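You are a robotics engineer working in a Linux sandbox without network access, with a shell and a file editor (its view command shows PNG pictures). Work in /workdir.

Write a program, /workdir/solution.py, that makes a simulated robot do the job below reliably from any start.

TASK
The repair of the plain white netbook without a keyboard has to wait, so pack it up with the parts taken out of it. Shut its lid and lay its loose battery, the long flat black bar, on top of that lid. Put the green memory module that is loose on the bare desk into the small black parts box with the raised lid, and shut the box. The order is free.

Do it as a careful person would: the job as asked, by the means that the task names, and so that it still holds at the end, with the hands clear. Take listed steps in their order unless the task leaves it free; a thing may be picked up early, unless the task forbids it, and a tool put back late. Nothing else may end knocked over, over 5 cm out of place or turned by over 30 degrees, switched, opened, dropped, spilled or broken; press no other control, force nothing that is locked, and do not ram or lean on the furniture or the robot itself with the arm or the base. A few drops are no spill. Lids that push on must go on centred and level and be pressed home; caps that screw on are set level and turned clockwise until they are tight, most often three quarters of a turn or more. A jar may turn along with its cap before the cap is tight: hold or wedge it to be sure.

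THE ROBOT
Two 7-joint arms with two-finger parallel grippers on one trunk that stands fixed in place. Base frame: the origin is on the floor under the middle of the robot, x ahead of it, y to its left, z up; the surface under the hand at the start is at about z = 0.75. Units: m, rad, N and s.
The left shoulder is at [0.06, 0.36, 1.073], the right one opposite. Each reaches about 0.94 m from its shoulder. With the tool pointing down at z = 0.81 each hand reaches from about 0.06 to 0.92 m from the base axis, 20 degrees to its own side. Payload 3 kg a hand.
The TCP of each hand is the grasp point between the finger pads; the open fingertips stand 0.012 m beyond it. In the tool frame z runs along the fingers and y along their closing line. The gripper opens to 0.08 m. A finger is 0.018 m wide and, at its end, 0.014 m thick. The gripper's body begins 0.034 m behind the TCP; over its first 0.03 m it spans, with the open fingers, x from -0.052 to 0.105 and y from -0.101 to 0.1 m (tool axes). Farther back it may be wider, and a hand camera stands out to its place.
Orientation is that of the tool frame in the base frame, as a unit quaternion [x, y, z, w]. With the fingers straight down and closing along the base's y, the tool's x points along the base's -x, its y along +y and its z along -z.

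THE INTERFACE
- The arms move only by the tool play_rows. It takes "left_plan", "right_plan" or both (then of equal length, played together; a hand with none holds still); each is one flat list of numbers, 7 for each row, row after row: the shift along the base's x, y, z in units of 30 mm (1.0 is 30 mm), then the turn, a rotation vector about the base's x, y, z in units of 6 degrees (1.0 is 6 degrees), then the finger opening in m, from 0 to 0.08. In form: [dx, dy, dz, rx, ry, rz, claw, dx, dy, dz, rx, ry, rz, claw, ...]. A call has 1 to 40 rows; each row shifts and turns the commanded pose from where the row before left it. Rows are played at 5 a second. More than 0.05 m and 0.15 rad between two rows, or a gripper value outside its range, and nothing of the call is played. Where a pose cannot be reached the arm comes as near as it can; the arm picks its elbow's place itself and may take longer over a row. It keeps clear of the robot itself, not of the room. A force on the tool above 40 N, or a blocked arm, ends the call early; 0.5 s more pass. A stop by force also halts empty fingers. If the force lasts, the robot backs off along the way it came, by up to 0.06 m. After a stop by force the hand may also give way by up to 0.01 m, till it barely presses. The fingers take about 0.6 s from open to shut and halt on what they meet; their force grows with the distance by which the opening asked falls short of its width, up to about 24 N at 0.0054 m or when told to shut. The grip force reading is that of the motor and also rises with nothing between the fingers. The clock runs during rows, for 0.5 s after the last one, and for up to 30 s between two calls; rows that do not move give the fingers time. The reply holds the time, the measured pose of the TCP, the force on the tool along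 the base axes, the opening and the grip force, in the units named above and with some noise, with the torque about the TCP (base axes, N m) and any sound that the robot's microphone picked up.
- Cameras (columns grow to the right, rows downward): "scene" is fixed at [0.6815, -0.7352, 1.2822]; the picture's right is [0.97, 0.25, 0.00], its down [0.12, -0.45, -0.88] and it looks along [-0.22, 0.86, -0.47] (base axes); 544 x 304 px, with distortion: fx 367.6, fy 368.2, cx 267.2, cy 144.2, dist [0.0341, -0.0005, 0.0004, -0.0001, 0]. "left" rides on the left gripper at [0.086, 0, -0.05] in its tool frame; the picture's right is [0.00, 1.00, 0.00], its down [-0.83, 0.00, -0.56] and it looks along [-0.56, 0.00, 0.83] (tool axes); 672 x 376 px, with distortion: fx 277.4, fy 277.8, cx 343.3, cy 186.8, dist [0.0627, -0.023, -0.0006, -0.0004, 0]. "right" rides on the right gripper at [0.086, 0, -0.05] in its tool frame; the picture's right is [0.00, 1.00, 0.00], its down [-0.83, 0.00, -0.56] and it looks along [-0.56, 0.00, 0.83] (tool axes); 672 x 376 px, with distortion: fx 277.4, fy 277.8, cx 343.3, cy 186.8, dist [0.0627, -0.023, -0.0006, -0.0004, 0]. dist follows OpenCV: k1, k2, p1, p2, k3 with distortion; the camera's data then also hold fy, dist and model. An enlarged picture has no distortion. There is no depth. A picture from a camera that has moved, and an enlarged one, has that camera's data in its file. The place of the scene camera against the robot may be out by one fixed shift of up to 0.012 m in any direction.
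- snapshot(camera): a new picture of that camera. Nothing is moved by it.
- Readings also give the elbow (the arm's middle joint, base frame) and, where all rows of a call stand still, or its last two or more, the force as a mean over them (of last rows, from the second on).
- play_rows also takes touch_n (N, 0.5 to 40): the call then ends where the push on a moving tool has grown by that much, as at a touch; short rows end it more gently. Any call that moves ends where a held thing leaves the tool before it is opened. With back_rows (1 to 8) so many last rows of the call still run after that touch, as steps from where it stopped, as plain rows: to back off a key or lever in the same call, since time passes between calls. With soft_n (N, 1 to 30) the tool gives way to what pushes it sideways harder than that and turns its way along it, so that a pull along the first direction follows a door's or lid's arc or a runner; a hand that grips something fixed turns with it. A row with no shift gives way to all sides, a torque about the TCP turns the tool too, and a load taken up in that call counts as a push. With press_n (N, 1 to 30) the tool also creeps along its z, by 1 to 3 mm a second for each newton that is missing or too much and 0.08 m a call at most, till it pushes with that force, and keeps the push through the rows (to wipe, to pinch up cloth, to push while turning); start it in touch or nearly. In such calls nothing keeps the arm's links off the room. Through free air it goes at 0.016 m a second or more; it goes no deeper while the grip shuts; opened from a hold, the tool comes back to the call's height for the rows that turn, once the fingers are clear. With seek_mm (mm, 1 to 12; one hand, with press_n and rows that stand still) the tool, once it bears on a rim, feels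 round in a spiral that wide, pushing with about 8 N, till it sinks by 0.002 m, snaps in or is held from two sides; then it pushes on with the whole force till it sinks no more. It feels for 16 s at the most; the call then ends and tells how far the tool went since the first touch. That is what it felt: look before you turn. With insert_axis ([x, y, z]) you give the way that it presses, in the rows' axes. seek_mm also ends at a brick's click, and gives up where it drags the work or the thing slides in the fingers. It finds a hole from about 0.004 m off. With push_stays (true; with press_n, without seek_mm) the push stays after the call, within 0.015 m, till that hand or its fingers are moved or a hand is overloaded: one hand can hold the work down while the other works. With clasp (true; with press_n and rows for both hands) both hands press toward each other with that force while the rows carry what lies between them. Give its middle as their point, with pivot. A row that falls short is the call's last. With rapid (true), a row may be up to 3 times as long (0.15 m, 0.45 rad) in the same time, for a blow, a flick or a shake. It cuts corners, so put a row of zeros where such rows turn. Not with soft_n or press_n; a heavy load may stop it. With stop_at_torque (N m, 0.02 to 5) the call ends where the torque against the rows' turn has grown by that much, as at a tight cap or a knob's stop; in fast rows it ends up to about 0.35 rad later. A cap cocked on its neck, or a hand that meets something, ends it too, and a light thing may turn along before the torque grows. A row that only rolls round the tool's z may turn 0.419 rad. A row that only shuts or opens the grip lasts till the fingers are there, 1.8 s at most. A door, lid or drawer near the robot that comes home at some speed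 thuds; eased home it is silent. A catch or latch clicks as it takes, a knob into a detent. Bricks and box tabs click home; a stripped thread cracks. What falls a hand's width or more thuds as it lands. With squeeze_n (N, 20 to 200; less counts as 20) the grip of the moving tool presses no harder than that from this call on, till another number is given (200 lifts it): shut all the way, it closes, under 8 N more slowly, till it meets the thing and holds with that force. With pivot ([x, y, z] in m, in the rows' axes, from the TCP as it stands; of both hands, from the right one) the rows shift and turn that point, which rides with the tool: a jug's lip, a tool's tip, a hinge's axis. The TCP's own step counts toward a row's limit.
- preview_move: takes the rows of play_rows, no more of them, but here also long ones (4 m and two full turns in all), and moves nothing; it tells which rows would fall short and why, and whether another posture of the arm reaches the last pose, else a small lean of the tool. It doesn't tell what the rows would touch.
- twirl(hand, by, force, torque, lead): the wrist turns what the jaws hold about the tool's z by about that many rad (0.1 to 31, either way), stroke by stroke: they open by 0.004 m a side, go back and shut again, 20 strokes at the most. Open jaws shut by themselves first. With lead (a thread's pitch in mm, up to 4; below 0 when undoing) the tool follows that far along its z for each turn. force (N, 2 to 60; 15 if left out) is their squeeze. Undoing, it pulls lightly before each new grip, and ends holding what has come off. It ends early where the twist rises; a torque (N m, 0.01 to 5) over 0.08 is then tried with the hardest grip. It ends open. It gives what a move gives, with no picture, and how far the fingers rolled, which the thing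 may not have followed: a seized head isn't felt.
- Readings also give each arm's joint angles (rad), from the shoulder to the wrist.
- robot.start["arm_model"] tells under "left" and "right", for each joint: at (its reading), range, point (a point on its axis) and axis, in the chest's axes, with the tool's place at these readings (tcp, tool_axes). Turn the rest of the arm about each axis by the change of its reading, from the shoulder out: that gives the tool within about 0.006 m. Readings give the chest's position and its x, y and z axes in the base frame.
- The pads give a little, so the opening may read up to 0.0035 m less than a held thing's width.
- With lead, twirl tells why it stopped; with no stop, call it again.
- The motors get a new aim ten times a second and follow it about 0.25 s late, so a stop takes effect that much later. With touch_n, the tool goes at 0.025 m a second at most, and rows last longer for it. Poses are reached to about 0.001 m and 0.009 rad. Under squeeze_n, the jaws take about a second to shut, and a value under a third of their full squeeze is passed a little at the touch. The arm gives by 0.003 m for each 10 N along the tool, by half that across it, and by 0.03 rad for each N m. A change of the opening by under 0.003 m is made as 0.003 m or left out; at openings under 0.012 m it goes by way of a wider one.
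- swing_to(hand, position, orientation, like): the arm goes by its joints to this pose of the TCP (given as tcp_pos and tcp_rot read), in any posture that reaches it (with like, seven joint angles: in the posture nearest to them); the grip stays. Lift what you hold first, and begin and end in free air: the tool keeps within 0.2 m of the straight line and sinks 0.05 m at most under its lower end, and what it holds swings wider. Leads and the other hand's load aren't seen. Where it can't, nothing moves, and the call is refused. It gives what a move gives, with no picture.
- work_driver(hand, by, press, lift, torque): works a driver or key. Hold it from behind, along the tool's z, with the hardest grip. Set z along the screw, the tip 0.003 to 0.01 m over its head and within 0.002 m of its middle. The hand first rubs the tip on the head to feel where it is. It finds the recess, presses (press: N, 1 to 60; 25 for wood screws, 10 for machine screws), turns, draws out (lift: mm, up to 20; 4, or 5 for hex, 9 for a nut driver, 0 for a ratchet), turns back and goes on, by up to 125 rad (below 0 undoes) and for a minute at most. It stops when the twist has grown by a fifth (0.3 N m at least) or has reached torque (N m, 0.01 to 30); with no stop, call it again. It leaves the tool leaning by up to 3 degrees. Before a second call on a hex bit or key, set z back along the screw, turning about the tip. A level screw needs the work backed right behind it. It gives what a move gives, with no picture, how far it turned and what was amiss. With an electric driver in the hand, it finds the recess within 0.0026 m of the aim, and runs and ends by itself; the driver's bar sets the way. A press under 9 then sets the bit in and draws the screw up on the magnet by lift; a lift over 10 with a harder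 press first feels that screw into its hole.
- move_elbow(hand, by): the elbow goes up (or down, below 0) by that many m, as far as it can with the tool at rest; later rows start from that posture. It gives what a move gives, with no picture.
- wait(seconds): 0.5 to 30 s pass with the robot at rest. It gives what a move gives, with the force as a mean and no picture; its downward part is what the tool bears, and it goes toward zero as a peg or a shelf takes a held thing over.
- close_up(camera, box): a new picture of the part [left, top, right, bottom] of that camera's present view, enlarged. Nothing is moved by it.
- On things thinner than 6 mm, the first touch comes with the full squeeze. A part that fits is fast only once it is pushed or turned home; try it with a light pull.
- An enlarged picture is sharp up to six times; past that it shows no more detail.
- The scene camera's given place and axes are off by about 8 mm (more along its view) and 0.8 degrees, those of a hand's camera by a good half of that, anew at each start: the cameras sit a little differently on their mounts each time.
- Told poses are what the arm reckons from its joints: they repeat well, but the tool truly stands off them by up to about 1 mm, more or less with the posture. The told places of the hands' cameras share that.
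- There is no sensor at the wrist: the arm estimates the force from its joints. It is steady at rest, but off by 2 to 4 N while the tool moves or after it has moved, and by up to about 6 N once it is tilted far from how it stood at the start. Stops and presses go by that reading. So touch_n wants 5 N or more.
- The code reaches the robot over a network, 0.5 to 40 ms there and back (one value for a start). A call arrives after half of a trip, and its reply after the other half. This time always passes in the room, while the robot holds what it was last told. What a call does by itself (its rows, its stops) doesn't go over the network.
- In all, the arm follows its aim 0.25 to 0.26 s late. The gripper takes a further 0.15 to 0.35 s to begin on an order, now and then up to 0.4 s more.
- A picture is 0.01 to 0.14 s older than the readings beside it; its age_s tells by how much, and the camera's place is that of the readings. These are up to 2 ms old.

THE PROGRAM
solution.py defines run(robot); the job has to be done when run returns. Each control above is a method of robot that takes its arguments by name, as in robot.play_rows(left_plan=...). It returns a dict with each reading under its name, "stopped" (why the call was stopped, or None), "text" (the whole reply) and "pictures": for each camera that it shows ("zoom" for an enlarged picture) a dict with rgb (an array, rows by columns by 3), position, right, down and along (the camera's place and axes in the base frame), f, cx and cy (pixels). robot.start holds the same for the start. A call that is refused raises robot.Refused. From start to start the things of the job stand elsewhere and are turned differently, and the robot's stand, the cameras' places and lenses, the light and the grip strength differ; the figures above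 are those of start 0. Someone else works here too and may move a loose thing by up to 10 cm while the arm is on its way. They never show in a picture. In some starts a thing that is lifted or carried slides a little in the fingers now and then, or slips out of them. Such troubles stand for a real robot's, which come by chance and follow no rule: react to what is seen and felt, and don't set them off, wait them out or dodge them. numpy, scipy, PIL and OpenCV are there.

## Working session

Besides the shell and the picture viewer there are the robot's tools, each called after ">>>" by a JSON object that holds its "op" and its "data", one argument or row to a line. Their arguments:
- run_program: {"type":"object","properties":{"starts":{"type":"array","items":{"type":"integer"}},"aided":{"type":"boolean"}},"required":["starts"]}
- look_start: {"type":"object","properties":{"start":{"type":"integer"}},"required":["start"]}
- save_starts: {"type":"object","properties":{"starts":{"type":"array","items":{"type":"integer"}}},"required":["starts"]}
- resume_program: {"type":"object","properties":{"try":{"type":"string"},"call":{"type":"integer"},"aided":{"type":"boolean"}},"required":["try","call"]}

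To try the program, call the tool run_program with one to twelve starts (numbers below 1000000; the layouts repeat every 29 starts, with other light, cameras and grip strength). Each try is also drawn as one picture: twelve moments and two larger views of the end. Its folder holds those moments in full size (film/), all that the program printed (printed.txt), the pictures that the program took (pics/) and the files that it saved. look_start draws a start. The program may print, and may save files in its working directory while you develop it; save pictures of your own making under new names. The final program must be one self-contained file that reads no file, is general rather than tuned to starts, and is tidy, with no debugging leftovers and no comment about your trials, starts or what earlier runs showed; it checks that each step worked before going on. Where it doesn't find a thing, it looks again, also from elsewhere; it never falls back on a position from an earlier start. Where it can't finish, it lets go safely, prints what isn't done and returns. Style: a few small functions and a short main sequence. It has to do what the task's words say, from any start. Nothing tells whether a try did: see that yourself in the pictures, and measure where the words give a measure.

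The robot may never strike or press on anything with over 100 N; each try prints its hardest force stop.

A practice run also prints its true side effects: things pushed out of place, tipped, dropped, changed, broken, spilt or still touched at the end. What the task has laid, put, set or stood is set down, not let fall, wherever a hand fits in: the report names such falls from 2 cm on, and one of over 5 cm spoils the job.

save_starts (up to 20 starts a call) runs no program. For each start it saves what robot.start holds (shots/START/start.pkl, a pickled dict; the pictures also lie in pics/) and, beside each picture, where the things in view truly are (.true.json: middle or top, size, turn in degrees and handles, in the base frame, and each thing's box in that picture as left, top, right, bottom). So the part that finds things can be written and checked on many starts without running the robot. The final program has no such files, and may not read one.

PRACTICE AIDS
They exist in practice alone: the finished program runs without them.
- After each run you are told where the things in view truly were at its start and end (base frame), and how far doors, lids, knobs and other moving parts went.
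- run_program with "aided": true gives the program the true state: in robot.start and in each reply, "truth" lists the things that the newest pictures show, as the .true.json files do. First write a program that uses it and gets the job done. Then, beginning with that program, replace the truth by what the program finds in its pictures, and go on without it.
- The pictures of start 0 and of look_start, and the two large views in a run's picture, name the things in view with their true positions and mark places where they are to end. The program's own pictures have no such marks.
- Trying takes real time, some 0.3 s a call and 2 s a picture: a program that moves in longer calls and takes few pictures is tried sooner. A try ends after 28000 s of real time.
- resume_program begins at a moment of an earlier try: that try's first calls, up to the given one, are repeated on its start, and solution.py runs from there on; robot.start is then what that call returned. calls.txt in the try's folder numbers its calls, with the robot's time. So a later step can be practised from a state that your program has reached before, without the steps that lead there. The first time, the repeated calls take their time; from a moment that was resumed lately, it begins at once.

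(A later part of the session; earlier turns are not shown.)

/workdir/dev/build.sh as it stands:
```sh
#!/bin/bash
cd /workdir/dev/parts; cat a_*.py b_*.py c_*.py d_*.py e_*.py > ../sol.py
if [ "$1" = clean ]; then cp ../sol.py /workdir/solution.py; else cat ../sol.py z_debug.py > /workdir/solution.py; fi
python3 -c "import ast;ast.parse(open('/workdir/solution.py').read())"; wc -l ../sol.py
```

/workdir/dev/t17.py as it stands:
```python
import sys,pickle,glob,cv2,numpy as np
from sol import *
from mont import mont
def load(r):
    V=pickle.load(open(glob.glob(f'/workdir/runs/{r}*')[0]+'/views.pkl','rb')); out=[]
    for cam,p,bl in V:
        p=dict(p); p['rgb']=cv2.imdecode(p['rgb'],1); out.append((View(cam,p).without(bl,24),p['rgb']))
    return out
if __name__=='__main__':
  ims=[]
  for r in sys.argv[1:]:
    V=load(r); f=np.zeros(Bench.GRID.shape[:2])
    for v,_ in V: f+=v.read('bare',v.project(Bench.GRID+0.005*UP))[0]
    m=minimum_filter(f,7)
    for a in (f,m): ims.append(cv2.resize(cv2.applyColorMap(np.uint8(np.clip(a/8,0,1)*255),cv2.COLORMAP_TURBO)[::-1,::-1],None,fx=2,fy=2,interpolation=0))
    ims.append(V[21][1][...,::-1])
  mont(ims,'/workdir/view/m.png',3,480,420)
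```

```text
truly, at the end (base frame, m): plain netbook lid middle [0.318, 0.201, 0.783], turned to -0.0 degrees (shut 0.0, open 115.0); netbook battery middle [0.318, 0.199, 0.797], turned -41.0 degrees; plain netbook middle [0.319, 0.201, 0.761], turned -61.0 degrees; memory module middle [0.802, -0.02, 0.759], turned 5.0 degrees; parts box middle [0.799, -0.028, 0.765], turned 98.0 degrees; parts box lid middle [0.799, -0.028, 0.783], turned to -0.0 degrees (shut 0.0, open 105.0); toothbrush middle [0.392, -0.533, 0.756], turned 21.0 degrees; dusting brush middle [0.368, -0.481, 0.756], turned 23.0 degrees; long flat screwdriver middle [0.434, -0.566, 0.763], turned 30.0 degrees; rubber pad middle [0.405, -0.314, 0.753], turned -5.0 degrees; charging plug middle [0.586, -0.46, 0.756], turned 8.0 degrees; screw tin middle [0.393, -0.286, 0.764], turned -90.0 degrees; volume dial middle [0.678, 0.322, 0.869], turned to 60.0 degrees (shut 0.0, open 240.0); precision screwdriver middle [0.58, -0.334, 0.761], turned -90.0 degrees; spare netbook keyboard middle [0.335, -0.78, 0.752], turned -86.0 degrees; mode switch middle [0.705, 0.329, 0.866], slid to 0.0 (shut 0.0, open 0.018)
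truly, parts that move: plain netbook lid turns from 0 (shut) to 115 (open) degrees: 134.3 at the start, -0 to 134.3 on the way, -0 at the end; parts box lid turns from 0 (shut) to 105 (open) degrees: 92.9 at the start, -0 to 93 on the way, -0 at the end; disc lid turns from 0 (shut) to 80 (open) degrees: -0 at the start, -0 to -0 on the way, -0 at the end; volume dial turns from 0 (shut) to 240 (open) degrees: 60 at the start, 60 to 60 on the way, 60 at the end; tuning dial turns from 0 (shut) to 240 (open) degrees: 60 at the start, 60 to 60 on the way, 60 at the end; stickered netbook lid turns from 0 (shut) to 115 (open) degrees: -0 at the start, -0 to -0 on the way, -0 at the end; mode switch slides from 0 (shut) to 18 (open) mm: 0 at the start, 0 to 0 on the way, 0 at the end; play button slides from 0 (shut) to 2 (open) mm: -0 at the start, -0 to -0 on the way, -0 at the end

start 653: the program ran to its end; ended at 903 s after 300 calls; force stops 0; side effects: none; picture: runs/031_start653/film.png
truly, at the start (base frame, m): plain netbook lid middle [0.448, 0.272, 0.843], turned to 134.3 degrees (shut 0.0, open 115.0); netbook battery middle [0.55, -0.225, 0.759], turned 0.0 degrees; plain netbook middle [0.32, 0.202, 0.761], turned -61.0 degrees; memory module middle [0.34, -0.15, 0.752], turned -90.0 degrees; parts box middle [0.763, -0.036, 0.765], turned 94.0 degrees; parts box lid middle [0.697, -0.041, 0.835], turned to 100.0 degrees (shut 0.0, open 105.0); volume dial middle [0.678, 0.322, 0.869], turned to 60.0 degrees (shut 0.0, open 240.0); mode switch middle [0.705, 0.329, 0.866], slid to 0.0 (shut 0.0, open 0.018); disc lid middle [0.689, 0.232, 0.865], turned to -0.0 degrees (shut 0.0, open 80.0); tuning dial middle [0.678, 0.142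, 0.869], turned to 60.0 degrees (shut 0.0, open 240.0); carrying handle middle [0.754, 0.232, 0.85], turned to -0.0 degrees (shut 0.0, open 90.0); play button middle [0.706, 0.144, 0.863], slid to -0.0 (shut 0.0, open 0.002); cd radio middle [0.682, 0.232, 0.806], turned -90.0 degrees; stickered netbook lid middle [0.498, -0.032, 0.782], turned to -0.0 degrees (shut 0.0, open 115.0); cross bit middle [0.58, -0.265, 0.758], turned -90.0 degrees; stickered netbook top cover middle [0.493, -0.033, 0.765], turned -80.0 degrees
truly, at the end (base frame, m): plain netbook lid middle [0.318, 0.2, 0.783], turned to -0.0 degrees (shut 0.0, open 115.0); netbook battery middle [0.317, 0.198, 0.797], turned -41.0 degrees; plain netbook middle [0.319, 0.2, 0.761], turned -62.0 degrees; memory module middle [0.382, -0.122, 0.752], turned -92.0 degrees; parts box middle [0.763, -0.036, 0.765], turned 94.0 degrees; parts box lid middle [0.697, -0.041, 0.835], turned to 100.0 degrees (shut 0.0, open 105.0); toothbrush middle [0.392, -0.533, 0.756], turned 21.0 degrees; dusting brush middle [0.368, -0.481, 0.756], turned 23.0 degrees; long flat screwdriver middle [0.434, -0.566, 0.763], turned 30.0 degrees; charging plug middle [0.586, -0.46, 0.756], turned 8.0 degrees; screw tin middle [0.393, -0.286, 0.764], turned -90.0 degrees; volume dial middle [0.678, 0.322, 0.869], turned to 60.0 degrees (shut 0.0, open 240.0); precision screwdriver middle [0.58, -0.334, 0.761], turned -90.0 degrees; voltage dial middle [0.723, -0.472, 0.842], turned to 0.0 degrees (shut 0.0, open 240.0); spare netbook keyboard middle [0.335, -0.78, 0.752], turned -86.0 degrees; power supply switch middle [0.721, -0.397, 0.837], turned to -12.0 degrees (shut -12.0, open 12.0)
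truly, parts that move: plain netbook lid turns from 0 (shut) to 115 (open) degrees: 134.3 at the start, -0 to 134.3 on the way, -0 at the end; parts box lid turns from 0 (shut) to 105 (open) degrees: 100 at the start, 100 to 100 on the way, 100 at the end; volume dial turns from 0 (shut) to 240 (open) degrees: 60 at the start, 60 to 60 on the way, 60 at the end; mode switch slides from 0 (shut) to 18 (open) mm: 0 at the start, 0 to 0 on the way, 0 at the end; disc lid turns from 0 (shut) to 80 (open) degrees: -0 at the start, -0 to -0 on the way, -0 at the end; tuning dial turns from 0 (shut) to 240 (open) degrees: 60 at the start, 60 to 60 on the way, 60 at the end; carrying handle turns from 0 (shut) to 90 (open) degrees: -0 at the start, -0 to -0 on the way, -0 at the end; play button slides from 0 (shut) to 2 (open) mm: -0 at the start, -0 to -0 on the way, -0 at the end
Setback: the memory module is not in the fingers
Setback: a finger came down on something near the memory module
Setback: a finger came down on something near the memory module
Setback: a finger came down on something near the memory module
Setback: a finger came down on something near the memory module
Setback: a finger came down on something near the memory module
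Setback: a finger came down on something near the memory module
Setback: a finger came down on something near the memory module
Not done: put the memory module into the box
Not done: shut the box

start 655: the program ran to its end; ended at 1036 s after 341 calls; force stops 1, the hardest at 40 N; side effects: none; picture: runs/031_start655/film.png
truly, at the start (base frame, m): plain netbook lid middle [0.448, 0.322, 0.843], turned to 134.3 degrees (shut 0.0, open 115.0); netbook battery middle [0.55, -0.175, 0.759], turned 0.0 degrees; plain netbook middle [0.32, 0.252, 0.761], turned -61.0 degrees; memory module middle [0.34, -0.1, 0.752], turned -90.0 degrees; parts box middle [0.784, 0.017, 0.765], turned 98.0 degrees; parts box lid middle [0.729, 0.009, 0.836], turned to 89.0 degrees (shut 0.0, open 105.0); volume dial middle [0.678, 0.372, 0.869], turned to 60.0 degrees (shut 0.0, open 240.0); disc lid middle [0.689, 0.282, 0.865], turned to -0.0 degrees (shut 0.0, open 80.0); mode switch middle [0.705, 0.379, 0.866], slid to 0.0 (shut 0.0, open 0.018); tuning dial middle [0.678, 0.192, 0.869], turned to 60.0 degrees (shut 0.0, open 240.0); play button middle [0.706, 0.194, 0.863], slid to -0.0 (shut 0.0, open 0.002); carrying handle middle [0.754, 0.282, 0.85], turned to -0.0 degrees (shut 0.0, open 90.0); power supply switch middle [0.721, -0.347, 0.837], turned to -12.0 degrees (shut -12.0, open 12.0); cd radio middle [0.682, 0.282, 0.806], turned -90.0 degrees; plain netbook power button middle [0.428, 0.189, 0.776], slid to -0.0 (shut 0.0, open 0.001); wire loop middle [0.688, -0.108, 0.752], turned -90.0 degrees
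truly, at the end (base frame, m): plain netbook lid middle [0.318, 0.249, 0.783], turned to -0.0 degrees (shut 0.0, open 115.0); netbook battery middle [0.316, 0.249, 0.797], turned 98.0 degrees; plain netbook middle [0.318, 0.249, 0.761], turned -62.0 degrees; memory module middle [0.687, 0.038, 0.752], turned 100.0 degrees; parts box middle [0.784, 0.017, 0.765], turned 98.0 degrees; parts box lid middle [0.735, 0.01, 0.836], turned to 82.7 degrees (shut 0.0, open 105.0); toothbrush middle [0.392, -0.483, 0.756], turned 21.0 degrees; long flat screwdriver middle [0.434, -0.516, 0.763], turned 30.0 degrees; dusting brush middle [0.368, -0.431, 0.756], turned 23.0 degrees; spare netbook keyboard middle [0.335, -0.73, 0.752], turned -86.0 degrees; charging plug middle [0.586, -0.41, 0.756], turned 8.0 degrees; carton flap middle [0.581, -0.793, 0.848], turned to -0.0 degrees (shut 0.0, open 120.0); plain netbook top cover middle [0.314, 0.246, 0.765], turned -62.0 degrees; voltage dial middle [0.723, -0.422, 0.842], turned to 0.0 degrees (shut 0.0, open 240.0); screw tin middle [0.393, -0.236, 0.764], turned -90.0 degrees; charging lead middle [0.665, -0.531, 0.753]
truly, parts that move: plain netbook lid turns from 0 (shut) to 115 (open) degrees: 134.3 at the start, -0 to 134.3 on the way, -0 at the end; parts box lid turns from 0 (shut) to 105 (open) degrees: 89 at the start, 82.7 to 89 on the way, 82.7 at the end; volume dial turns from 0 (shut) to 240 (open) degrees: 60 at the start, 60 to 60 on the way, 60 at the end; disc lid turns from 0 (shut) to 80 (open) degrees: -0 at the start, -0 to -0 on the way, -0 at the end; mode switch slides from 0 (shut) to 18 (open) mm: 0 at the start, 0 to 0 on the way, 0 at the end; tuning dial turns from 0 (shut) to 240 (open) degrees: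 60 at the start, 59.2 to 60.6 on the way, 60.6 at the end; play button slides from 0 (shut) to 2 (open) mm: -0 at the start, -0 to -0 on the way, -0 at the end; carrying handle turns from 0 (shut) to 90 (open) degrees: -0 at the start, -0 to -0 on the way, -0 at the end
Setback: the left hand lost what it held
Setback: the left hand lost what it held
Setback: the left arm stopped: stopped in row 12 (left hand): the force on the tool changed by as much as was asked; the commanded pose now lies on the row's line, as far along as the tool got
Setback: the left arm stopped: stopped in row 12 (left hand): the force on the tool changed by as much as was asked; the commanded pose now lies on the row's line, as far along as the tool got
Setback: the left arm stopped: stopped in row 12 (left hand): the force on the tool changed by as much as was asked; the commanded pose now lies on the row's line, as far along as the tool got
Setback: the left arm stopped: stopped in row 12 (left hand): the force on the tool changed by as much as was asked; the commanded pose now lies on the row's line, as far along as the tool got
Setback: the left arm stopped: stopped in row 12 (left hand): the force on the tool changed by as much as was asked; the commanded pose now lies on the row's line, as far along as the tool got
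Setback: the left arm stopped: stopped in row 12 (left hand): the force on the tool changed by as much as was asked; the commanded pose now lies on the row's line, as far along as the tool got
Not done: put the memory module into the box
Not done: shut the box

start 658: the program ran to its end; ended at 524 s after 167 calls; force stops 0; side effects: none; picture: runs/031_start658/film.png
truly, at the start (base frame, m): plain netbook lid middle [0.498, 0.322, 0.843], turned to 134.3 degrees (shut 0.0, open 115.0); netbook battery middle [0.6, -0.175, 0.759], turned 0.0 degrees; plain netbook middle [0.37, 0.252, 0.761], turned -61.0 degrees; memory module middle [0.39, -0.1, 0.752], turned -90.0 degrees; parts box middle [0.795, 0.04, 0.765], turned -170.0 degrees; parts box lid middle [0.807, -0.025, 0.835], turned to 100.0 degrees (shut 0.0, open 105.0); cross bit middle [0.63, -0.215, 0.758], turned -90.0 degrees; stickered netbook lid middle [0.548, 0.018, 0.782], turned to -0.0 degrees (shut 0.0, open 115.0); stickered netbook top cover middle [0.543, 0.017, 0.765], turned -80.0 degrees; precision screwdriver middle [0.63, -0.284, 0.761], turned -90.0 degrees; wire loop middle [0.738, -0.109, 0.752], turned -90.0 degrees; power supply switch middle [0.771, -0.347, 0.837], turned to -12.0 degrees (shut -12.0, open 12.0); stickered netbook middle [0.555, 0.019, 0.762], turned -80.0 degrees; screw tin middle [0.443, -0.236, 0.764], turned -90.0 degrees; plain netbook power button middle [0.478, 0.189, 0.776], slid to -0.0 (shut 0.0, open 0.001); plain netbook top cover middle [0.365, 0.249, 0.765], turned -61.0 degrees
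truly, at the end (base frame, m): plain netbook lid middle [0.368, 0.25, 0.783], turned to -0.0 degrees (shut 0.0, open 115.0); netbook battery middle [0.366, 0.249, 0.797], turned -41.0 degrees; plain netbook middle [0.369, 0.25, 0.761], turned -62.0 degrees; memory module middle [0.799, 0.038, 0.759], turned -85.0 degrees; parts box middle [0.794, 0.04, 0.765], turned -170.0 degrees; parts box lid middle [0.794, 0.04, 0.783], turned to -0.0 degrees (shut 0.0, open 105.0); toothbrush middle [0.442, -0.483, 0.756], turned 21.0 degrees; dusting brush middle [0.418, -0.431, 0.756], turned 23.0 degrees; long flat screwdriver middle [0.484, -0.516, 0.763], turned 30.0 degrees; spare netbook keyboard middle [0.385, -0.73, 0.752], turned -86.0 degrees; plain netbook top cover middle [0.364, 0.248, 0.765], turned -62.0 degrees; charging plug middle [0.636, -0.41, 0.756], turned 8.0 degrees; volume dial middle [0.728, 0.372, 0.869], turned to 60.0 degrees (shut 0.0, open 240.0); screw tin middle [0.443, -0.236, 0.764], turned -90.0 degrees; carton flap middle [0.631, -0.793, 0.848], turned to -0.0 degrees (shut 0.0, open 120.0)
truly, parts that move: plain netbook lid turns from 0 (shut) to 115 (open) degrees: 134.3 at the start, -0 to 134.3 on the way, -0 at the end; parts box lid turns from 0 (shut) to 105 (open) degrees: 100 at the start, -0 to 100 on the way, -0 at the end; stickered netbook lid turns from 0 (shut) to 115 (open) degrees: -0 at the start, -0 to -0 on the way, -0 at the end; power supply switch turns from -12 (shut) to 12 (open) degrees: -12 at the start, -12 to -12 on the way, -12 at the end; plain netbook power button slides from 0 (shut) to 1 (open) mm: -0 at the start, -0 to -0 on the way, -0 at the end; plain netbook right touchpad button slides from 0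 (shut) to 1 (open) mm: -0 at the start, -0 to -0 on the way, -0 at the end; plain netbook left touchpad button slides from 0 (shut) to 1 (open) mm: -0 at the start, -0 to -0 on the way, -0 at the end; tuning dial turns from 0 (shut) to 240 (open) degrees: 60 at the start, 60 to 60 on the way, 60 at the end
Setback: the memory module is not in the fingers

start 661: the program ran to its end; ended at 426 s after 135 calls; force stops 0; side effects: none; picture: runs/031_start661/film.png
truly, at the start (base frame, m): plain netbook lid middle [0.448, 0.272, 0.843], turned to 134.3 degrees (shut 0.0, open 115.0); netbook battery middle [0.55, -0.225, 0.759], turned 0.0 degrees; plain netbook middle [0.32, 0.202, 0.761], turned -61.0 degrees; memory module middle [0.34, -0.15, 0.752], turned -90.0 degrees; parts box middle [0.731, -0.017, 0.765], turned 101.0 degrees; parts box lid middle [0.666, -0.03, 0.835], turned to 100.0 degrees (shut 0.0, open 105.0); tuning dial middle [0.678, 0.142, 0.869], turned to 60.0 degrees (shut 0.0, open 240.0); disc lid middle [0.689, 0.232, 0.865], turned to -0.0 degrees (shut 0.0, open 80.0); volume dial middle [0.678, 0.322, 0.869], turned to 60.0 degrees (shut 0.0, open 240.0); plain netbook power button middle [0.428, 0.139, 0.776], slid to -0.0 (shut 0.0, open 0.001); play button middle [0.706, 0.144, 0.863], slid to -0.0 (shut 0.0, open 0.002); mode switch middle [0.705, 0.329, 0.866], slid to 0.0 (shut 0.0, open 0.018); stickered netbook lid middle [0.498, -0.032, 0.782], turned to -0.0 degrees (shut 0.0, open 115.0); cd radio middle [0.682, 0.232, 0.806], turned -90.0 degrees; stickered netbook top cover middle [0.493, -0.033, 0.765], turned -80.0 degrees; plain netbook top cover middle [0.315, 0.199, 0.765], turned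 -61.0 degrees
truly, at the end (base frame, m): plain netbook lid middle [0.318, 0.2, 0.783], turned to -0.0 degrees (shut 0.0, open 115.0); netbook battery middle [0.315, 0.199, 0.797], turned -41.0 degrees; plain netbook middle [0.318, 0.2, 0.761], turned -62.0 degrees; memory module middle [0.732, -0.016, 0.759], turned 12.0 degrees; parts box middle [0.734, -0.024, 0.765], turned 102.0 degrees; parts box lid middle [0.734, -0.024, 0.783], turned to -0.0 degrees (shut 0.0, open 105.0); toothbrush middle [0.392, -0.533, 0.756], turned 21.0 degrees; dusting brush middle [0.368, -0.481, 0.756], turned 23.0 degrees; long flat screwdriver middle [0.434, -0.566, 0.763], turned 30.0 degrees; charging plug middle [0.586, -0.46, 0.756], turned 8.0 degrees; screw tin middle [0.393, -0.286, 0.764], turned -90.0 degrees; volume dial middle [0.678, 0.322, 0.869], turned to 60.0 degrees (shut 0.0, open 240.0); precision screwdriver middle [0.58, -0.334, 0.761], turned -90.0 degrees; spare netbook keyboard middle [0.335, -0.78, 0.752], turned -86.0 degrees; mode switch middle [0.705, 0.329, 0.866], slid to 0.0 (shut 0.0, open 0.018); power supply switch middle [0.721, -0.397, 0.837], turned to -12.0 degrees (shut -12.0, open 12.0)
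truly, parts that move: plain netbook lid turns from 0 (shut) to 115 (open) degrees: 134.3 at the start, -0 to 134.3 on the way, -0 at the end; parts box lid turns from 0 (shut) to 105 (open) degrees: 100 at the start, -0 to 100.1 on the way, -0 at the end; tuning dial turns from 0 (shut) to 240 (open) degrees: 60 at the start, 60 to 60 on the way, 60 at the end; disc lid turns from 0 (shut) to 80 (open) degrees: -0 at the start, -0 to -0 on the way, -0 at the end; volume dial turns from 0 (shut) to 240 (open) degrees: 60 at the start, 60 to 60 on the way, 60 at the end; plain netbook power button slides from 0 (shut) to 1 (open) mm: -0 at the start, -0 to -0 on the way, -0 at the end; play button slides from 0 (shut) to 2 (open) mm: -0 at the start, -0 to -0 on the way, -0 at the end; mode switch slides from 0 (shut) to 18 (open) mm: 0 at the start, 0 to 0 on the way, 0 at the end

start 665: the program ran to its end; ended at 425 s after 135 calls; force stops 0; side effects: none; picture: runs/031_start665/film.png
truly, at the start (base frame, m): plain netbook lid middle [0.448, 0.272, 0.843], turned to 134.3 degrees (shut 0.0, open 115.0); netbook battery middle [0.55, -0.225, 0.759], turned 0.0 degrees; plain netbook middle [0.32, 0.202, 0.761], turned -61.0 degrees; memory module middle [0.34, -0.15, 0.752], turned -90.0 degrees; parts box middle [0.81, -0.062, 0.767], turned 157.0 degrees; parts box lid middle [0.783, -0.123, 0.836], turned to 99.9 degrees (shut 0.0, open 105.0); stickered netbook lid middle [0.498, -0.032, 0.782], turned to -0.0 degrees (shut 0.0, open 115.0); volume dial middle [0.678, 0.322, 0.869], turned to 60.0 degrees (shut 0.0, open 240.0); stickered netbook top cover middle [0.493, -0.033, 0.765], turned -80.0 degrees; disc lid middle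 [0.689, 0.232, 0.865], turned to -0.0 degrees (shut 0.0, open 80.0); stickered netbook middle [0.505, -0.031, 0.762], turned -80.0 degrees; mode switch middle [0.705, 0.329, 0.866], slid to 0.0 (shut 0.0, open 0.018); tuning dial middle [0.678, 0.142, 0.869], turned to 60.0 degrees (shut 0.0, open 240.0); cross bit middle [0.58, -0.265, 0.758], turned -90.0 degrees; screw tin middle [0.393, -0.286, 0.764], turned -90.0 degrees; play button middle [0.706, 0.144, 0.863], slid to -0.0 (shut 0.0, open 0.002)
truly, at the end (base frame, m): plain netbook lid middle [0.318, 0.2, 0.783], turned to -0.0 degrees (shut 0.0, open 115.0); netbook battery middle [0.315, 0.201, 0.797], turned 98.0 degrees; plain netbook middle [0.319, 0.2, 0.761], turned -62.0 degrees; memory module middle [0.819, -0.067, 0.76], turned 86.0 degrees; parts box middle [0.807, -0.062, 0.767], turned 156.0 degrees; parts box lid middle [0.807, -0.062, 0.784], turned to -0.0 degrees (shut 0.0, open 105.0); toothbrush middle [0.392, -0.533, 0.756], turned 21.0 degrees; dusting brush middle [0.368, -0.481, 0.756], turned 23.0 degrees; long flat screwdriver middle [0.434, -0.566, 0.763], turned 30.0 degrees; charging plug middle [0.586, -0.46, 0.756], turned 8.0 degrees; screw tin middle [0.393, -0.286, 0.764], turned -90.0 degrees; volume dial middle [0.678, 0.322, 0.869], turned to 60.0 degrees (shut 0.0, open 240.0); precision screwdriver middle [0.58, -0.336, 0.761], turned -90.0 degrees; voltage dial middle [0.723, -0.472, 0.842], turned to 0.0 degrees (shut 0.0, open 240.0); spare netbook keyboard middle [0.335, -0.78, 0.752], turned -86.0 degrees; power supply switch middle [0.721, -0.397, 0.837], turned to -12.0 degrees (shut -12.0, open 12.0)
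truly, parts that move: plain netbook lid turns from 0 (shut) to 115 (open) degrees: 134.3 at the start, -0 to 134.3 on the way, -0 at the end; parts box lid turns from 0 (shut) to 105 (open) degrees: 99.9 at the start, -0 to 99.9 on the way, -0 at the end; stickered netbook lid turns from 0 (shut) to 115 (open) degrees: -0 at the start, -0 to -0 on the way, -0 at the end; volume dial turns from 0 (shut) to 240 (open) degrees: 60 at the start, 60 to 60 on the way, 60 at the end; disc lid turns from 0 (shut) to 80 (open) degrees: -0 at the start, -0 to -0 on the way, -0 at the end; mode switch slides from 0 (shut) to 18 (open) mm: 0 at the start, 0 to 0 on the way, 0 at the end; tuning dial turns from 0 (shut) to 240 (open) degrees: 60 at the start, 60 to 60 on the way, 60 at the end; play button slides from 0 (shut) to 2 (open) mm: -0 at the start, -0 to -0 on the way, -0 at the end
```

View /workdir/runs/031_start653/film.png

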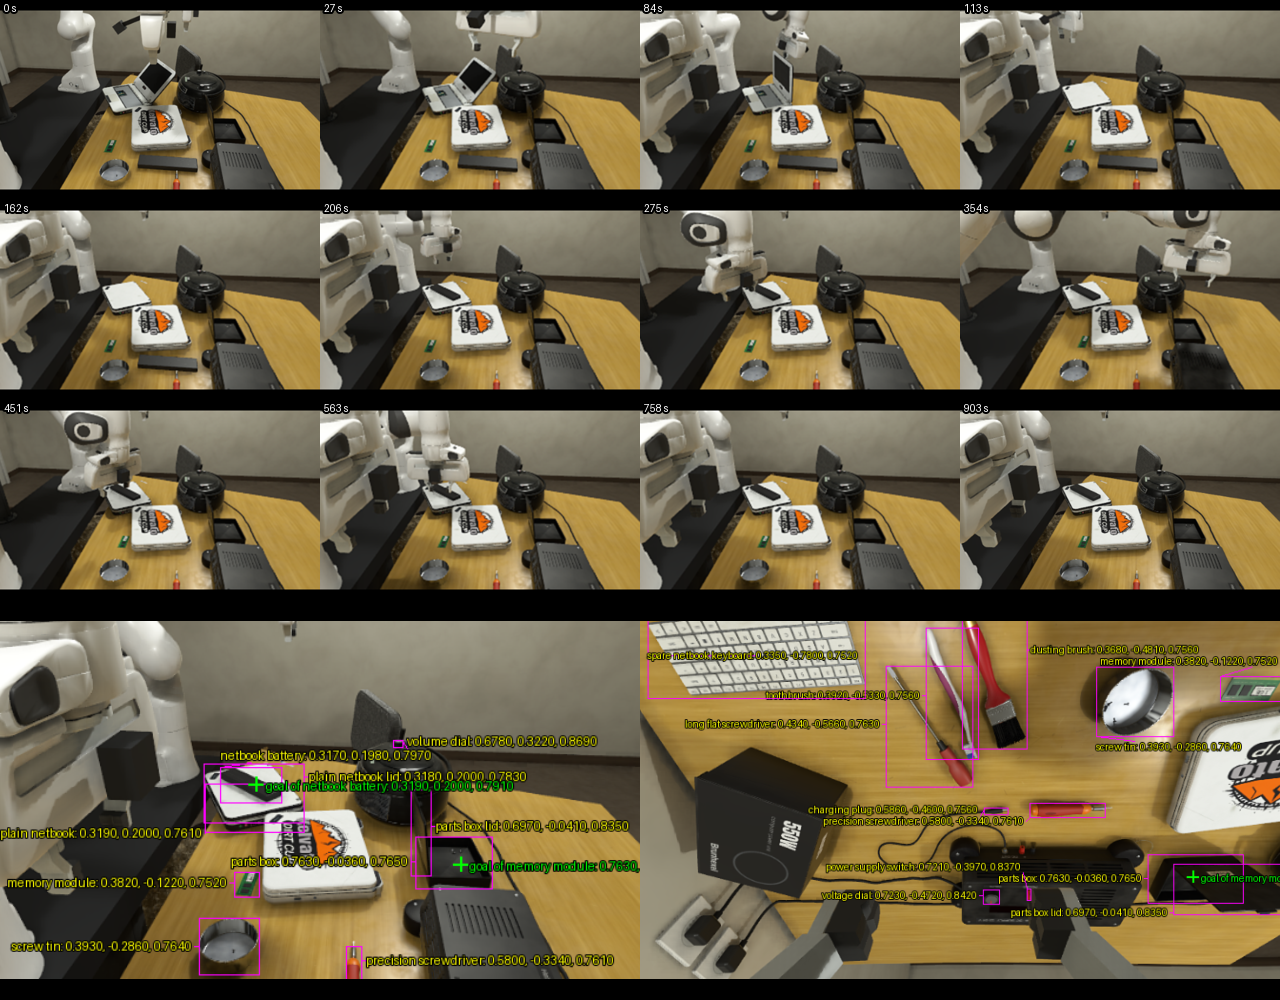

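View /workdir/runs/031_start655/film.png

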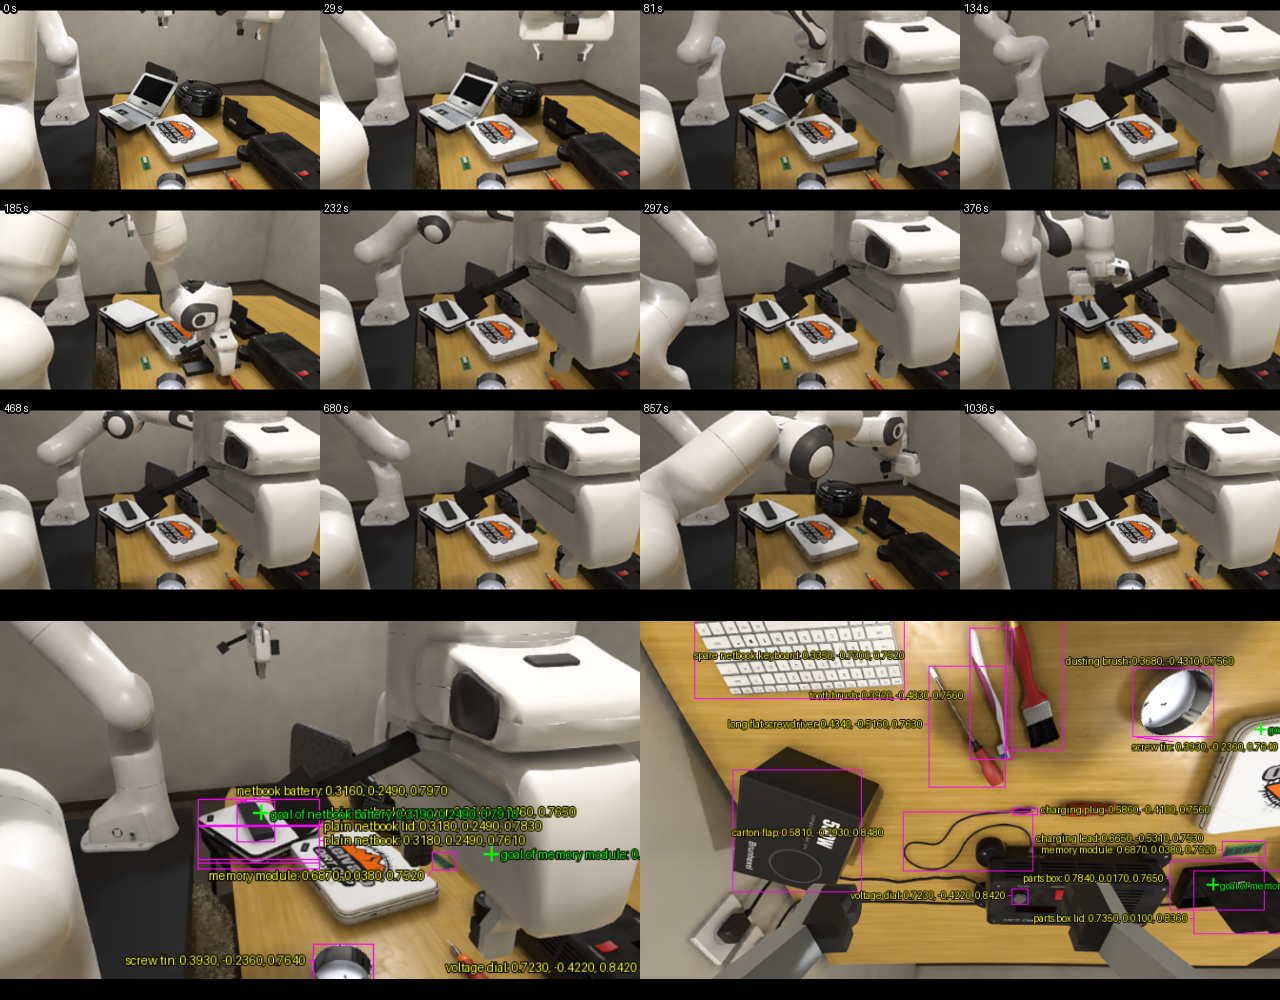

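```bash
cd /workdir/dev; ./build.sh; ls /workdir/runs/031_start653/pics | tail -30; cat crop.py maps.py lg.sh t16.py
```

```text
695 ../sol.py
297_right.json
297_right.png
299_right.json
299_right.png
301_right.json
301_right.png
303_right.json
303_right.png
305_right.json
305_right.png
307_right.json
307_right.png
318_left.json
318_left.png
320_left.json
320_left.png
322_left.json
322_left.png
326_right.json
326_right.png
329_right.json
329_right.png
331_right.json
331_right.png
333_right.json
333_right.png
335_right.json
335_right.png
337_right.json
337_right.png
import sys
from t17 import *
r=sys.argv[1]; V=load(r); c=np.array(eval(sys.argv[2])); ims=[]
for i in eval(sys.argv[3]):
    v,rgb=V[i]; u,w=np.int32(v.project(c[None])[0]); h=90
    im=cv2.copyMakeBorder(rgb,h,h,h,h,0)[max(w,0):w+2*h,max(u,0):u+2*h,::-1]
    im=np.uint8(255*(im/255.)**0.7)
    ims.append(cv2.putText(cv2.resize(im,(300,300),interpolation=cv2.INTER_CUBIC),str(i),(5,20),0,.7,(0,255,255),2))
mont(ims,'/workdir/view/m.png',6,300,300)
import sys,pickle,glob,cv2,numpy as np
from mont import mont
ims=[]
for a in sys.argv[1:]:
    r,i=a.split(':'); M=pickle.load(open(glob.glob(f'/workdir/runs/{r}*')[0]+'/maps.pkl','rb'))
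    ims.append(cv2.resize(cv2.applyColorMap(np.uint8(np.clip(M[int(i)]/130,0,1)*255),cv2.COLORMAP_TURBO)[::-1,::-1],None,fx=2,fy=2,interpolation=0))
mont(ims,'/workdir/view/m.png',3,480,420)
#!/bin/bash
grep -v " view \|plan_grip\|plan_drop\|plan_shut" /workdir/runs/*_start$1/log.txt | grep -v "} at .* None  $" | sed 's/stopped in row \([0-9]*\) ([a-z]* hand): the force on the tool.\{0,25\}/TOUCH\1/; s/{.touch_n.: \([0-9]*\)}/tn\1/; s/  */ /g; s/memory //; s/parts //' | cut -c1-${2:-170}
# offline: how often can a module that slips on the way be picked up again
from t13 import *
def truth_gap(P,h,s):
    Q=P-np.r_[s,0]
    def blk(c,size,yaw): return np.linalg.norm((abs((Q-c)@frame([0,0,0,np.radians(yaw),0,0]))-np.array(size)/2).clip(0),axis=1).min()
    g=min(blk((.502,-.031,.769),(.266,.2,.038),-80),blk((.755,-.362,.792),(.335,.135,.085),-91),blk((.68,-.195,.755),(.04,.04,.012),0),blk((.83,-.195,.755),(.04,.04,.012),0))
    r=np.hypot((Q[:,0]-.682)/.114,(Q[:,1]-.232)/.149); g=min(g,np.hypot(((r-1)*.13).clip(0),(Q[:,2]-.862).clip(0)).min())
    m,a,z=h.blocks[1]; g=min(g,np.linalg.norm((abs((P-m)@a)-z/2).clip(0),axis=1).min())
    mar=h.margins(P); g=min(g,np.hypot((abs(mar-.001)-.001).clip(0),(P[:,2]-.78).clip(0)).min())
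    return g
FULL=np.vstack([filled((0,0,.06),(.062,.2,.05),.008),filled((-.026,0,.05),(.157,.045,.03),.008)])
def settle(xy,yaw,h,s):
    net=Thing(Kind('n','',(((0,0,0),(.266,.2,.038)),),0,0,0),[.502+s[0],-.031+s[1],DESK,np.radians(-80),0,0,0]); psu=Thing(Kind('n','',(((0,0,0),(.335,.135,.038)),),0,0,0),[.755+s[0],-.362+s[1],DESK,np.radians(-91),0,0,0])
    c=np.r_[xy,DESK][None]
    if net.margins(c)[0]>0.003: return np.r_[xy,.788]
    if psu.margins(c)[0]>0.003: return np.r_[xy,.835]
    inside=h.margins(c)[0]>0; pts=filled(0,(.068,.03,0),.006)@frame([0,0,0,yaw,0,0]).T
    for r in np.arange(0,.06,.003):
        for a in np.random.permutation(16)*np.pi/8:
            P=pts+c+r*heading(a)
            if (h.margins(P).min()>.004 if inside else max(h.margins(P).max(),net.margins(P).max(),psu.margins(P).max())<-.002): return np.r_[xy+r*heading(a)[:2],DESK+.007*inside]
    return np.r_[xy,DESK]
np.random.seed(1); tot=[]
for n in range(int(sys.argv[1]),29,2):
    B=bench(n); s=np.array(SH.get(n,(0,0))); t,h=B.known['memory module'],B.known['parts box']
    c,arm,grip,op,load,drop=min(plan_transfers(B,t,h,BOX_FLOOR),key=lambda p:sum(p[0]))
    arm.pose=lambda: arm.unwrapped(grip); arm.width=lambda: .03; arm.load=[load]; P=[]; arm.move=lambda *g,**k: P.extend(g); B.carry(arm,drop)
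    rows=[]
    for a,b in zip(P,P[1:]):
        d=b-a; k=int(max(np.linalg.norm(d[:3])/.045,(abs(d[3])+np.linalg.norm(d[4:]))/.14))+1; rows+=list(np.linspace(a,b,k+1)[1:])
    k=int((P[-1][2]-drop[2])/.005); rows+=[raised(drop,z*UP) for z in np.linspace(P[-1][2]-drop[2],0,k)]
    line=''; bad=0
    for p in rows:
        L=posed(load,p); fall=L[:,2].mean()-.757
        if L[:,0].mean()<.56+s[0]: continue
        yaw=p[3]+np.random.randn()*.25; at=settle(L.mean(axis=0)[:2]+np.random.randn(2)*.012,yaw,h,s); m=Thing(MODULE,[*at,yaw,0,0,0])
        if h.holds(m) and fall<.048: line+='_'; continue
        B.known['memory module']=m; B.map_heights(m,h)
        cost,pose,opening,_=min((plan_grip(B,a,m,o,h) for a in B.arms for o in np.array([0,-1,1,-2,2])*.0097),key=lambda g:g[0])
        g=min(truth_gap(posed(FULL,pose),h,s),truth_gap(posed(np.vstack(fingers(opening)),pose)+.003*UP,h,s))
        ok=g>.002; bad+=not ok; line+=('i' if ok else 'I') if h.holds(m) else ('o' if ok else 'O')
        tot.append((n,cost,g,h.holds(m),*at,yaw))
    print(f'{n:2d} rows {len(rows)} bad {bad} top {max(posed(load,p)[:,2].mean() for p in P)-DESK:.3f} via {np.degrees(np.arctan2(*(P[-4]-drop)[1::-1])):4.0f} {line}',flush=True)
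np.save(f'mc{sys.argv[1]}.npy',np.array(tot,float))
```

>>> {"op": "run_program", "data": {
  "starts": [653,655],
  "aided": false
}}

```text
start 653: the program ran to its end; ended at 515 s after 167 calls; force stops 0; side effects: none; picture: runs/032_start653/film.png
truly, at the start (base frame, m): plain netbook lid middle [0.448, 0.272, 0.843], turned to 134.3 degrees (shut 0.0, open 115.0); netbook battery middle [0.55, -0.225, 0.759], turned 0.0 degrees; plain netbook middle [0.32, 0.202, 0.761], turned -61.0 degrees; memory module middle [0.34, -0.15, 0.752], turned -90.0 degrees; parts box middle [0.763, -0.036, 0.765], turned 94.0 degrees; parts box lid middle [0.697, -0.041, 0.835], turned to 100.0 degrees (shut 0.0, open 105.0); volume dial middle [0.678, 0.322, 0.869], turned to 60.0 degrees (shut 0.0, open 240.0); mode switch middle [0.705, 0.329, 0.866], slid to 0.0 (shut 0.0, open 0.018); disc lid middle [0.689, 0.232, 0.865], turned to -0.0 degrees (shut 0.0, open 80.0); tuning dial middle [0.678, 0.142, 0.869], turned to 60.0 degrees (shut 0.0, open 240.0); carrying handle middle [0.754, 0.232, 0.85], turned to -0.0 degrees (shut 0.0, open 90.0); play button middle [0.706, 0.144, 0.863], slid to -0.0 (shut 0.0, open 0.002); cd radio middle [0.682, 0.232, 0.806], turned -90.0 degrees; stickered netbook lid middle [0.498, -0.032, 0.782], turned to -0.0 degrees (shut 0.0, open 115.0); cross bit middle [0.58, -0.265, 0.758], turned -90.0 degrees; stickered netbook top cover middle [0.493, -0.033, 0.765], turned -80.0 degrees
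truly, at the end (base frame, m): plain netbook lid middle [0.318, 0.2, 0.783], turned to -0.0 degrees (shut 0.0, open 115.0); netbook battery middle [0.318, 0.2, 0.797], turned -41.0 degrees; plain netbook middle [0.319, 0.2, 0.761], turned -62.0 degrees; memory module middle [0.763, -0.036, 0.759], turned -178.0 degrees; parts box middle [0.761, -0.028, 0.765], turned 93.0 degrees; parts box lid middle [0.762, -0.028, 0.783], turned to -0.0 degrees (shut 0.0, open 105.0); toothbrush middle [0.392, -0.533, 0.756], turned 21.0 degrees; dusting brush middle [0.368, -0.481, 0.756], turned 23.0 degrees; long flat screwdriver middle [0.434, -0.566, 0.763], turned 30.0 degrees; charging plug middle [0.586, -0.46, 0.756], turned 8.0 degrees; screw tin middle [0.393, -0.286, 0.764], turned -90.0 degrees; volume dial middle [0.678, 0.322, 0.869], turned to 60.0 degrees (shut 0.0, open 240.0); precision screwdriver middle [0.58, -0.334, 0.761], turned -90.0 degrees; voltage dial middle [0.723, -0.472, 0.842], turned to 0.0 degrees (shut 0.0, open 240.0); spare netbook keyboard middle [0.335, -0.78, 0.752], turned -86.0 degrees; power supply switch middle [0.721, -0.397, 0.837], turned to -12.0 degrees (shut -12.0, open 12.0)
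truly, parts that move: plain netbook lid turns from 0 (shut) to 115 (open) degrees: 134.3 at the start, -0 to 134.3 on the way, -0 at the end; parts box lid turns from 0 (shut) to 105 (open) degrees: 100 at the start, -0 to 100.1 on the way, -0 at the end; volume dial turns from 0 (shut) to 240 (open) degrees: 60 at the start, 60 to 60 on the way, 60 at the end; mode switch slides from 0 (shut) to 18 (open) mm: 0 at the start, 0 to 0 on the way, 0 at the end; disc lid turns from 0 (shut) to 80 (open) degrees: -0 at the start, -0 to -0 on the way, -0 at the end; tuning dial turns from 0 (shut) to 240 (open) degrees: 60 at the start, 60 to 60 on the way, 60 at the end; carrying handle turns from 0 (shut) to 90 (open) degrees: -0 at the start, -0 to -0 on the way, -0 at the end; play button slides from 0 (shut) to 2 (open) mm: -0 at the start, -0 to -0 on the way, -0 at the end
Setback: the memory module is not in the fingers

start 655: the program ran to its end; ended at 790 s after 263 calls; force stops 0; side effects: none; picture: runs/032_start655/film.png
truly, at the start (base frame, m): plain netbook lid middle [0.448, 0.322, 0.843], turned to 134.3 degrees (shut 0.0, open 115.0); netbook battery middle [0.55, -0.175, 0.759], turned 0.0 degrees; plain netbook middle [0.32, 0.252, 0.761], turned -61.0 degrees; memory module middle [0.34, -0.1, 0.752], turned -90.0 degrees; parts box middle [0.784, 0.017, 0.765], turned 98.0 degrees; parts box lid middle [0.729, 0.009, 0.836], turned to 89.0 degrees (shut 0.0, open 105.0); volume dial middle [0.678, 0.372, 0.869], turned to 60.0 degrees (shut 0.0, open 240.0); disc lid middle [0.689, 0.282, 0.865], turned to -0.0 degrees (shut 0.0, open 80.0); mode switch middle [0.705, 0.379, 0.866], slid to 0.0 (shut 0.0, open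 0.018); tuning dial middle [0.678, 0.192, 0.869], turned to 60.0 degrees (shut 0.0, open 240.0); play button middle [0.706, 0.194, 0.863], slid to -0.0 (shut 0.0, open 0.002); carrying handle middle [0.754, 0.282, 0.85], turned to -0.0 degrees (shut 0.0, open 90.0); power supply switch middle [0.721, -0.347, 0.837], turned to -12.0 degrees (shut -12.0, open 12.0); cd radio middle [0.682, 0.282, 0.806], turned -90.0 degrees; plain netbook power button middle [0.428, 0.189, 0.776], slid to -0.0 (shut 0.0, open 0.001); wire loop middle [0.688, -0.108, 0.752], turned -90.0 degrees
truly, at the end (base frame, m): plain netbook lid middle [0.318, 0.25, 0.783], turned to -0.0 degrees (shut 0.0, open 115.0); netbook battery middle [0.316, 0.251, 0.797], turned 98.0 degrees; plain netbook middle [0.318, 0.25, 0.761], turned -62.0 degrees; memory module middle [0.778, 0.016, 0.759], turned 7.0 degrees; parts box middle [0.784, 0.024, 0.765], turned 97.0 degrees; parts box lid middle [0.784, 0.024, 0.783], turned to -0.0 degrees (shut 0.0, open 105.0); toothbrush middle [0.392, -0.483, 0.756], turned 21.0 degrees; long flat screwdriver middle [0.434, -0.516, 0.763], turned 30.0 degrees; dusting brush middle [0.368, -0.431, 0.756], turned 23.0 degrees; volume dial middle [0.678, 0.372, 0.869], turned to 60.0 degrees (shut 0.0, open 240.0); spare netbook keyboard middle [0.335, -0.73, 0.752], turned -86.0 degrees; charging plug middle [0.586, -0.41, 0.756], turned 8.0 degrees; carton flap middle [0.581, -0.793, 0.848], turned to -0.0 degrees (shut 0.0, open 120.0); plain netbook top cover middle [0.313, 0.247, 0.765], turned -62.0 degrees; voltage dial middle [0.723, -0.422, 0.842], turned to 0.0 degrees (shut 0.0, open 240.0); screw tin middle [0.393, -0.236, 0.764], turned -90.0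 degrees
truly, parts that move: plain netbook lid turns from 0 (shut) to 115 (open) degrees: 134.3 at the start, -0 to 134.3 on the way, -0 at the end; parts box lid turns from 0 (shut) to 105 (open) degrees: 89 at the start, -0 to 89 on the way, -0 at the end; volume dial turns from 0 (shut) to 240 (open) degrees: 60 at the start, 60 to 60 on the way, 60 at the end; disc lid turns from 0 (shut) to 80 (open) degrees: -0 at the start, -0 to -0 on the way, -0 at the end; mode switch slides from 0 (shut) to 18 (open) mm: 0 at the start, 0 to 0 on the way, 0 at the end; tuning dial turns from 0 (shut) to 240 (open) degrees: 60 at the start, 60 to 60 on the way, 60 at the end; play button slides from 0 (shut) to 2 (open) mm: -0 at the start, -0 to -0 on the way, -0 at the end; carrying handle turns from 0 (shut) to 90 (open) degrees: -0 at the start, -0 to -0 on the way, -0 at the end
Setback: the left hand lost what it held
Setback: the memory module is not in the fingers
Setback: the memory module is not in the fingers
```

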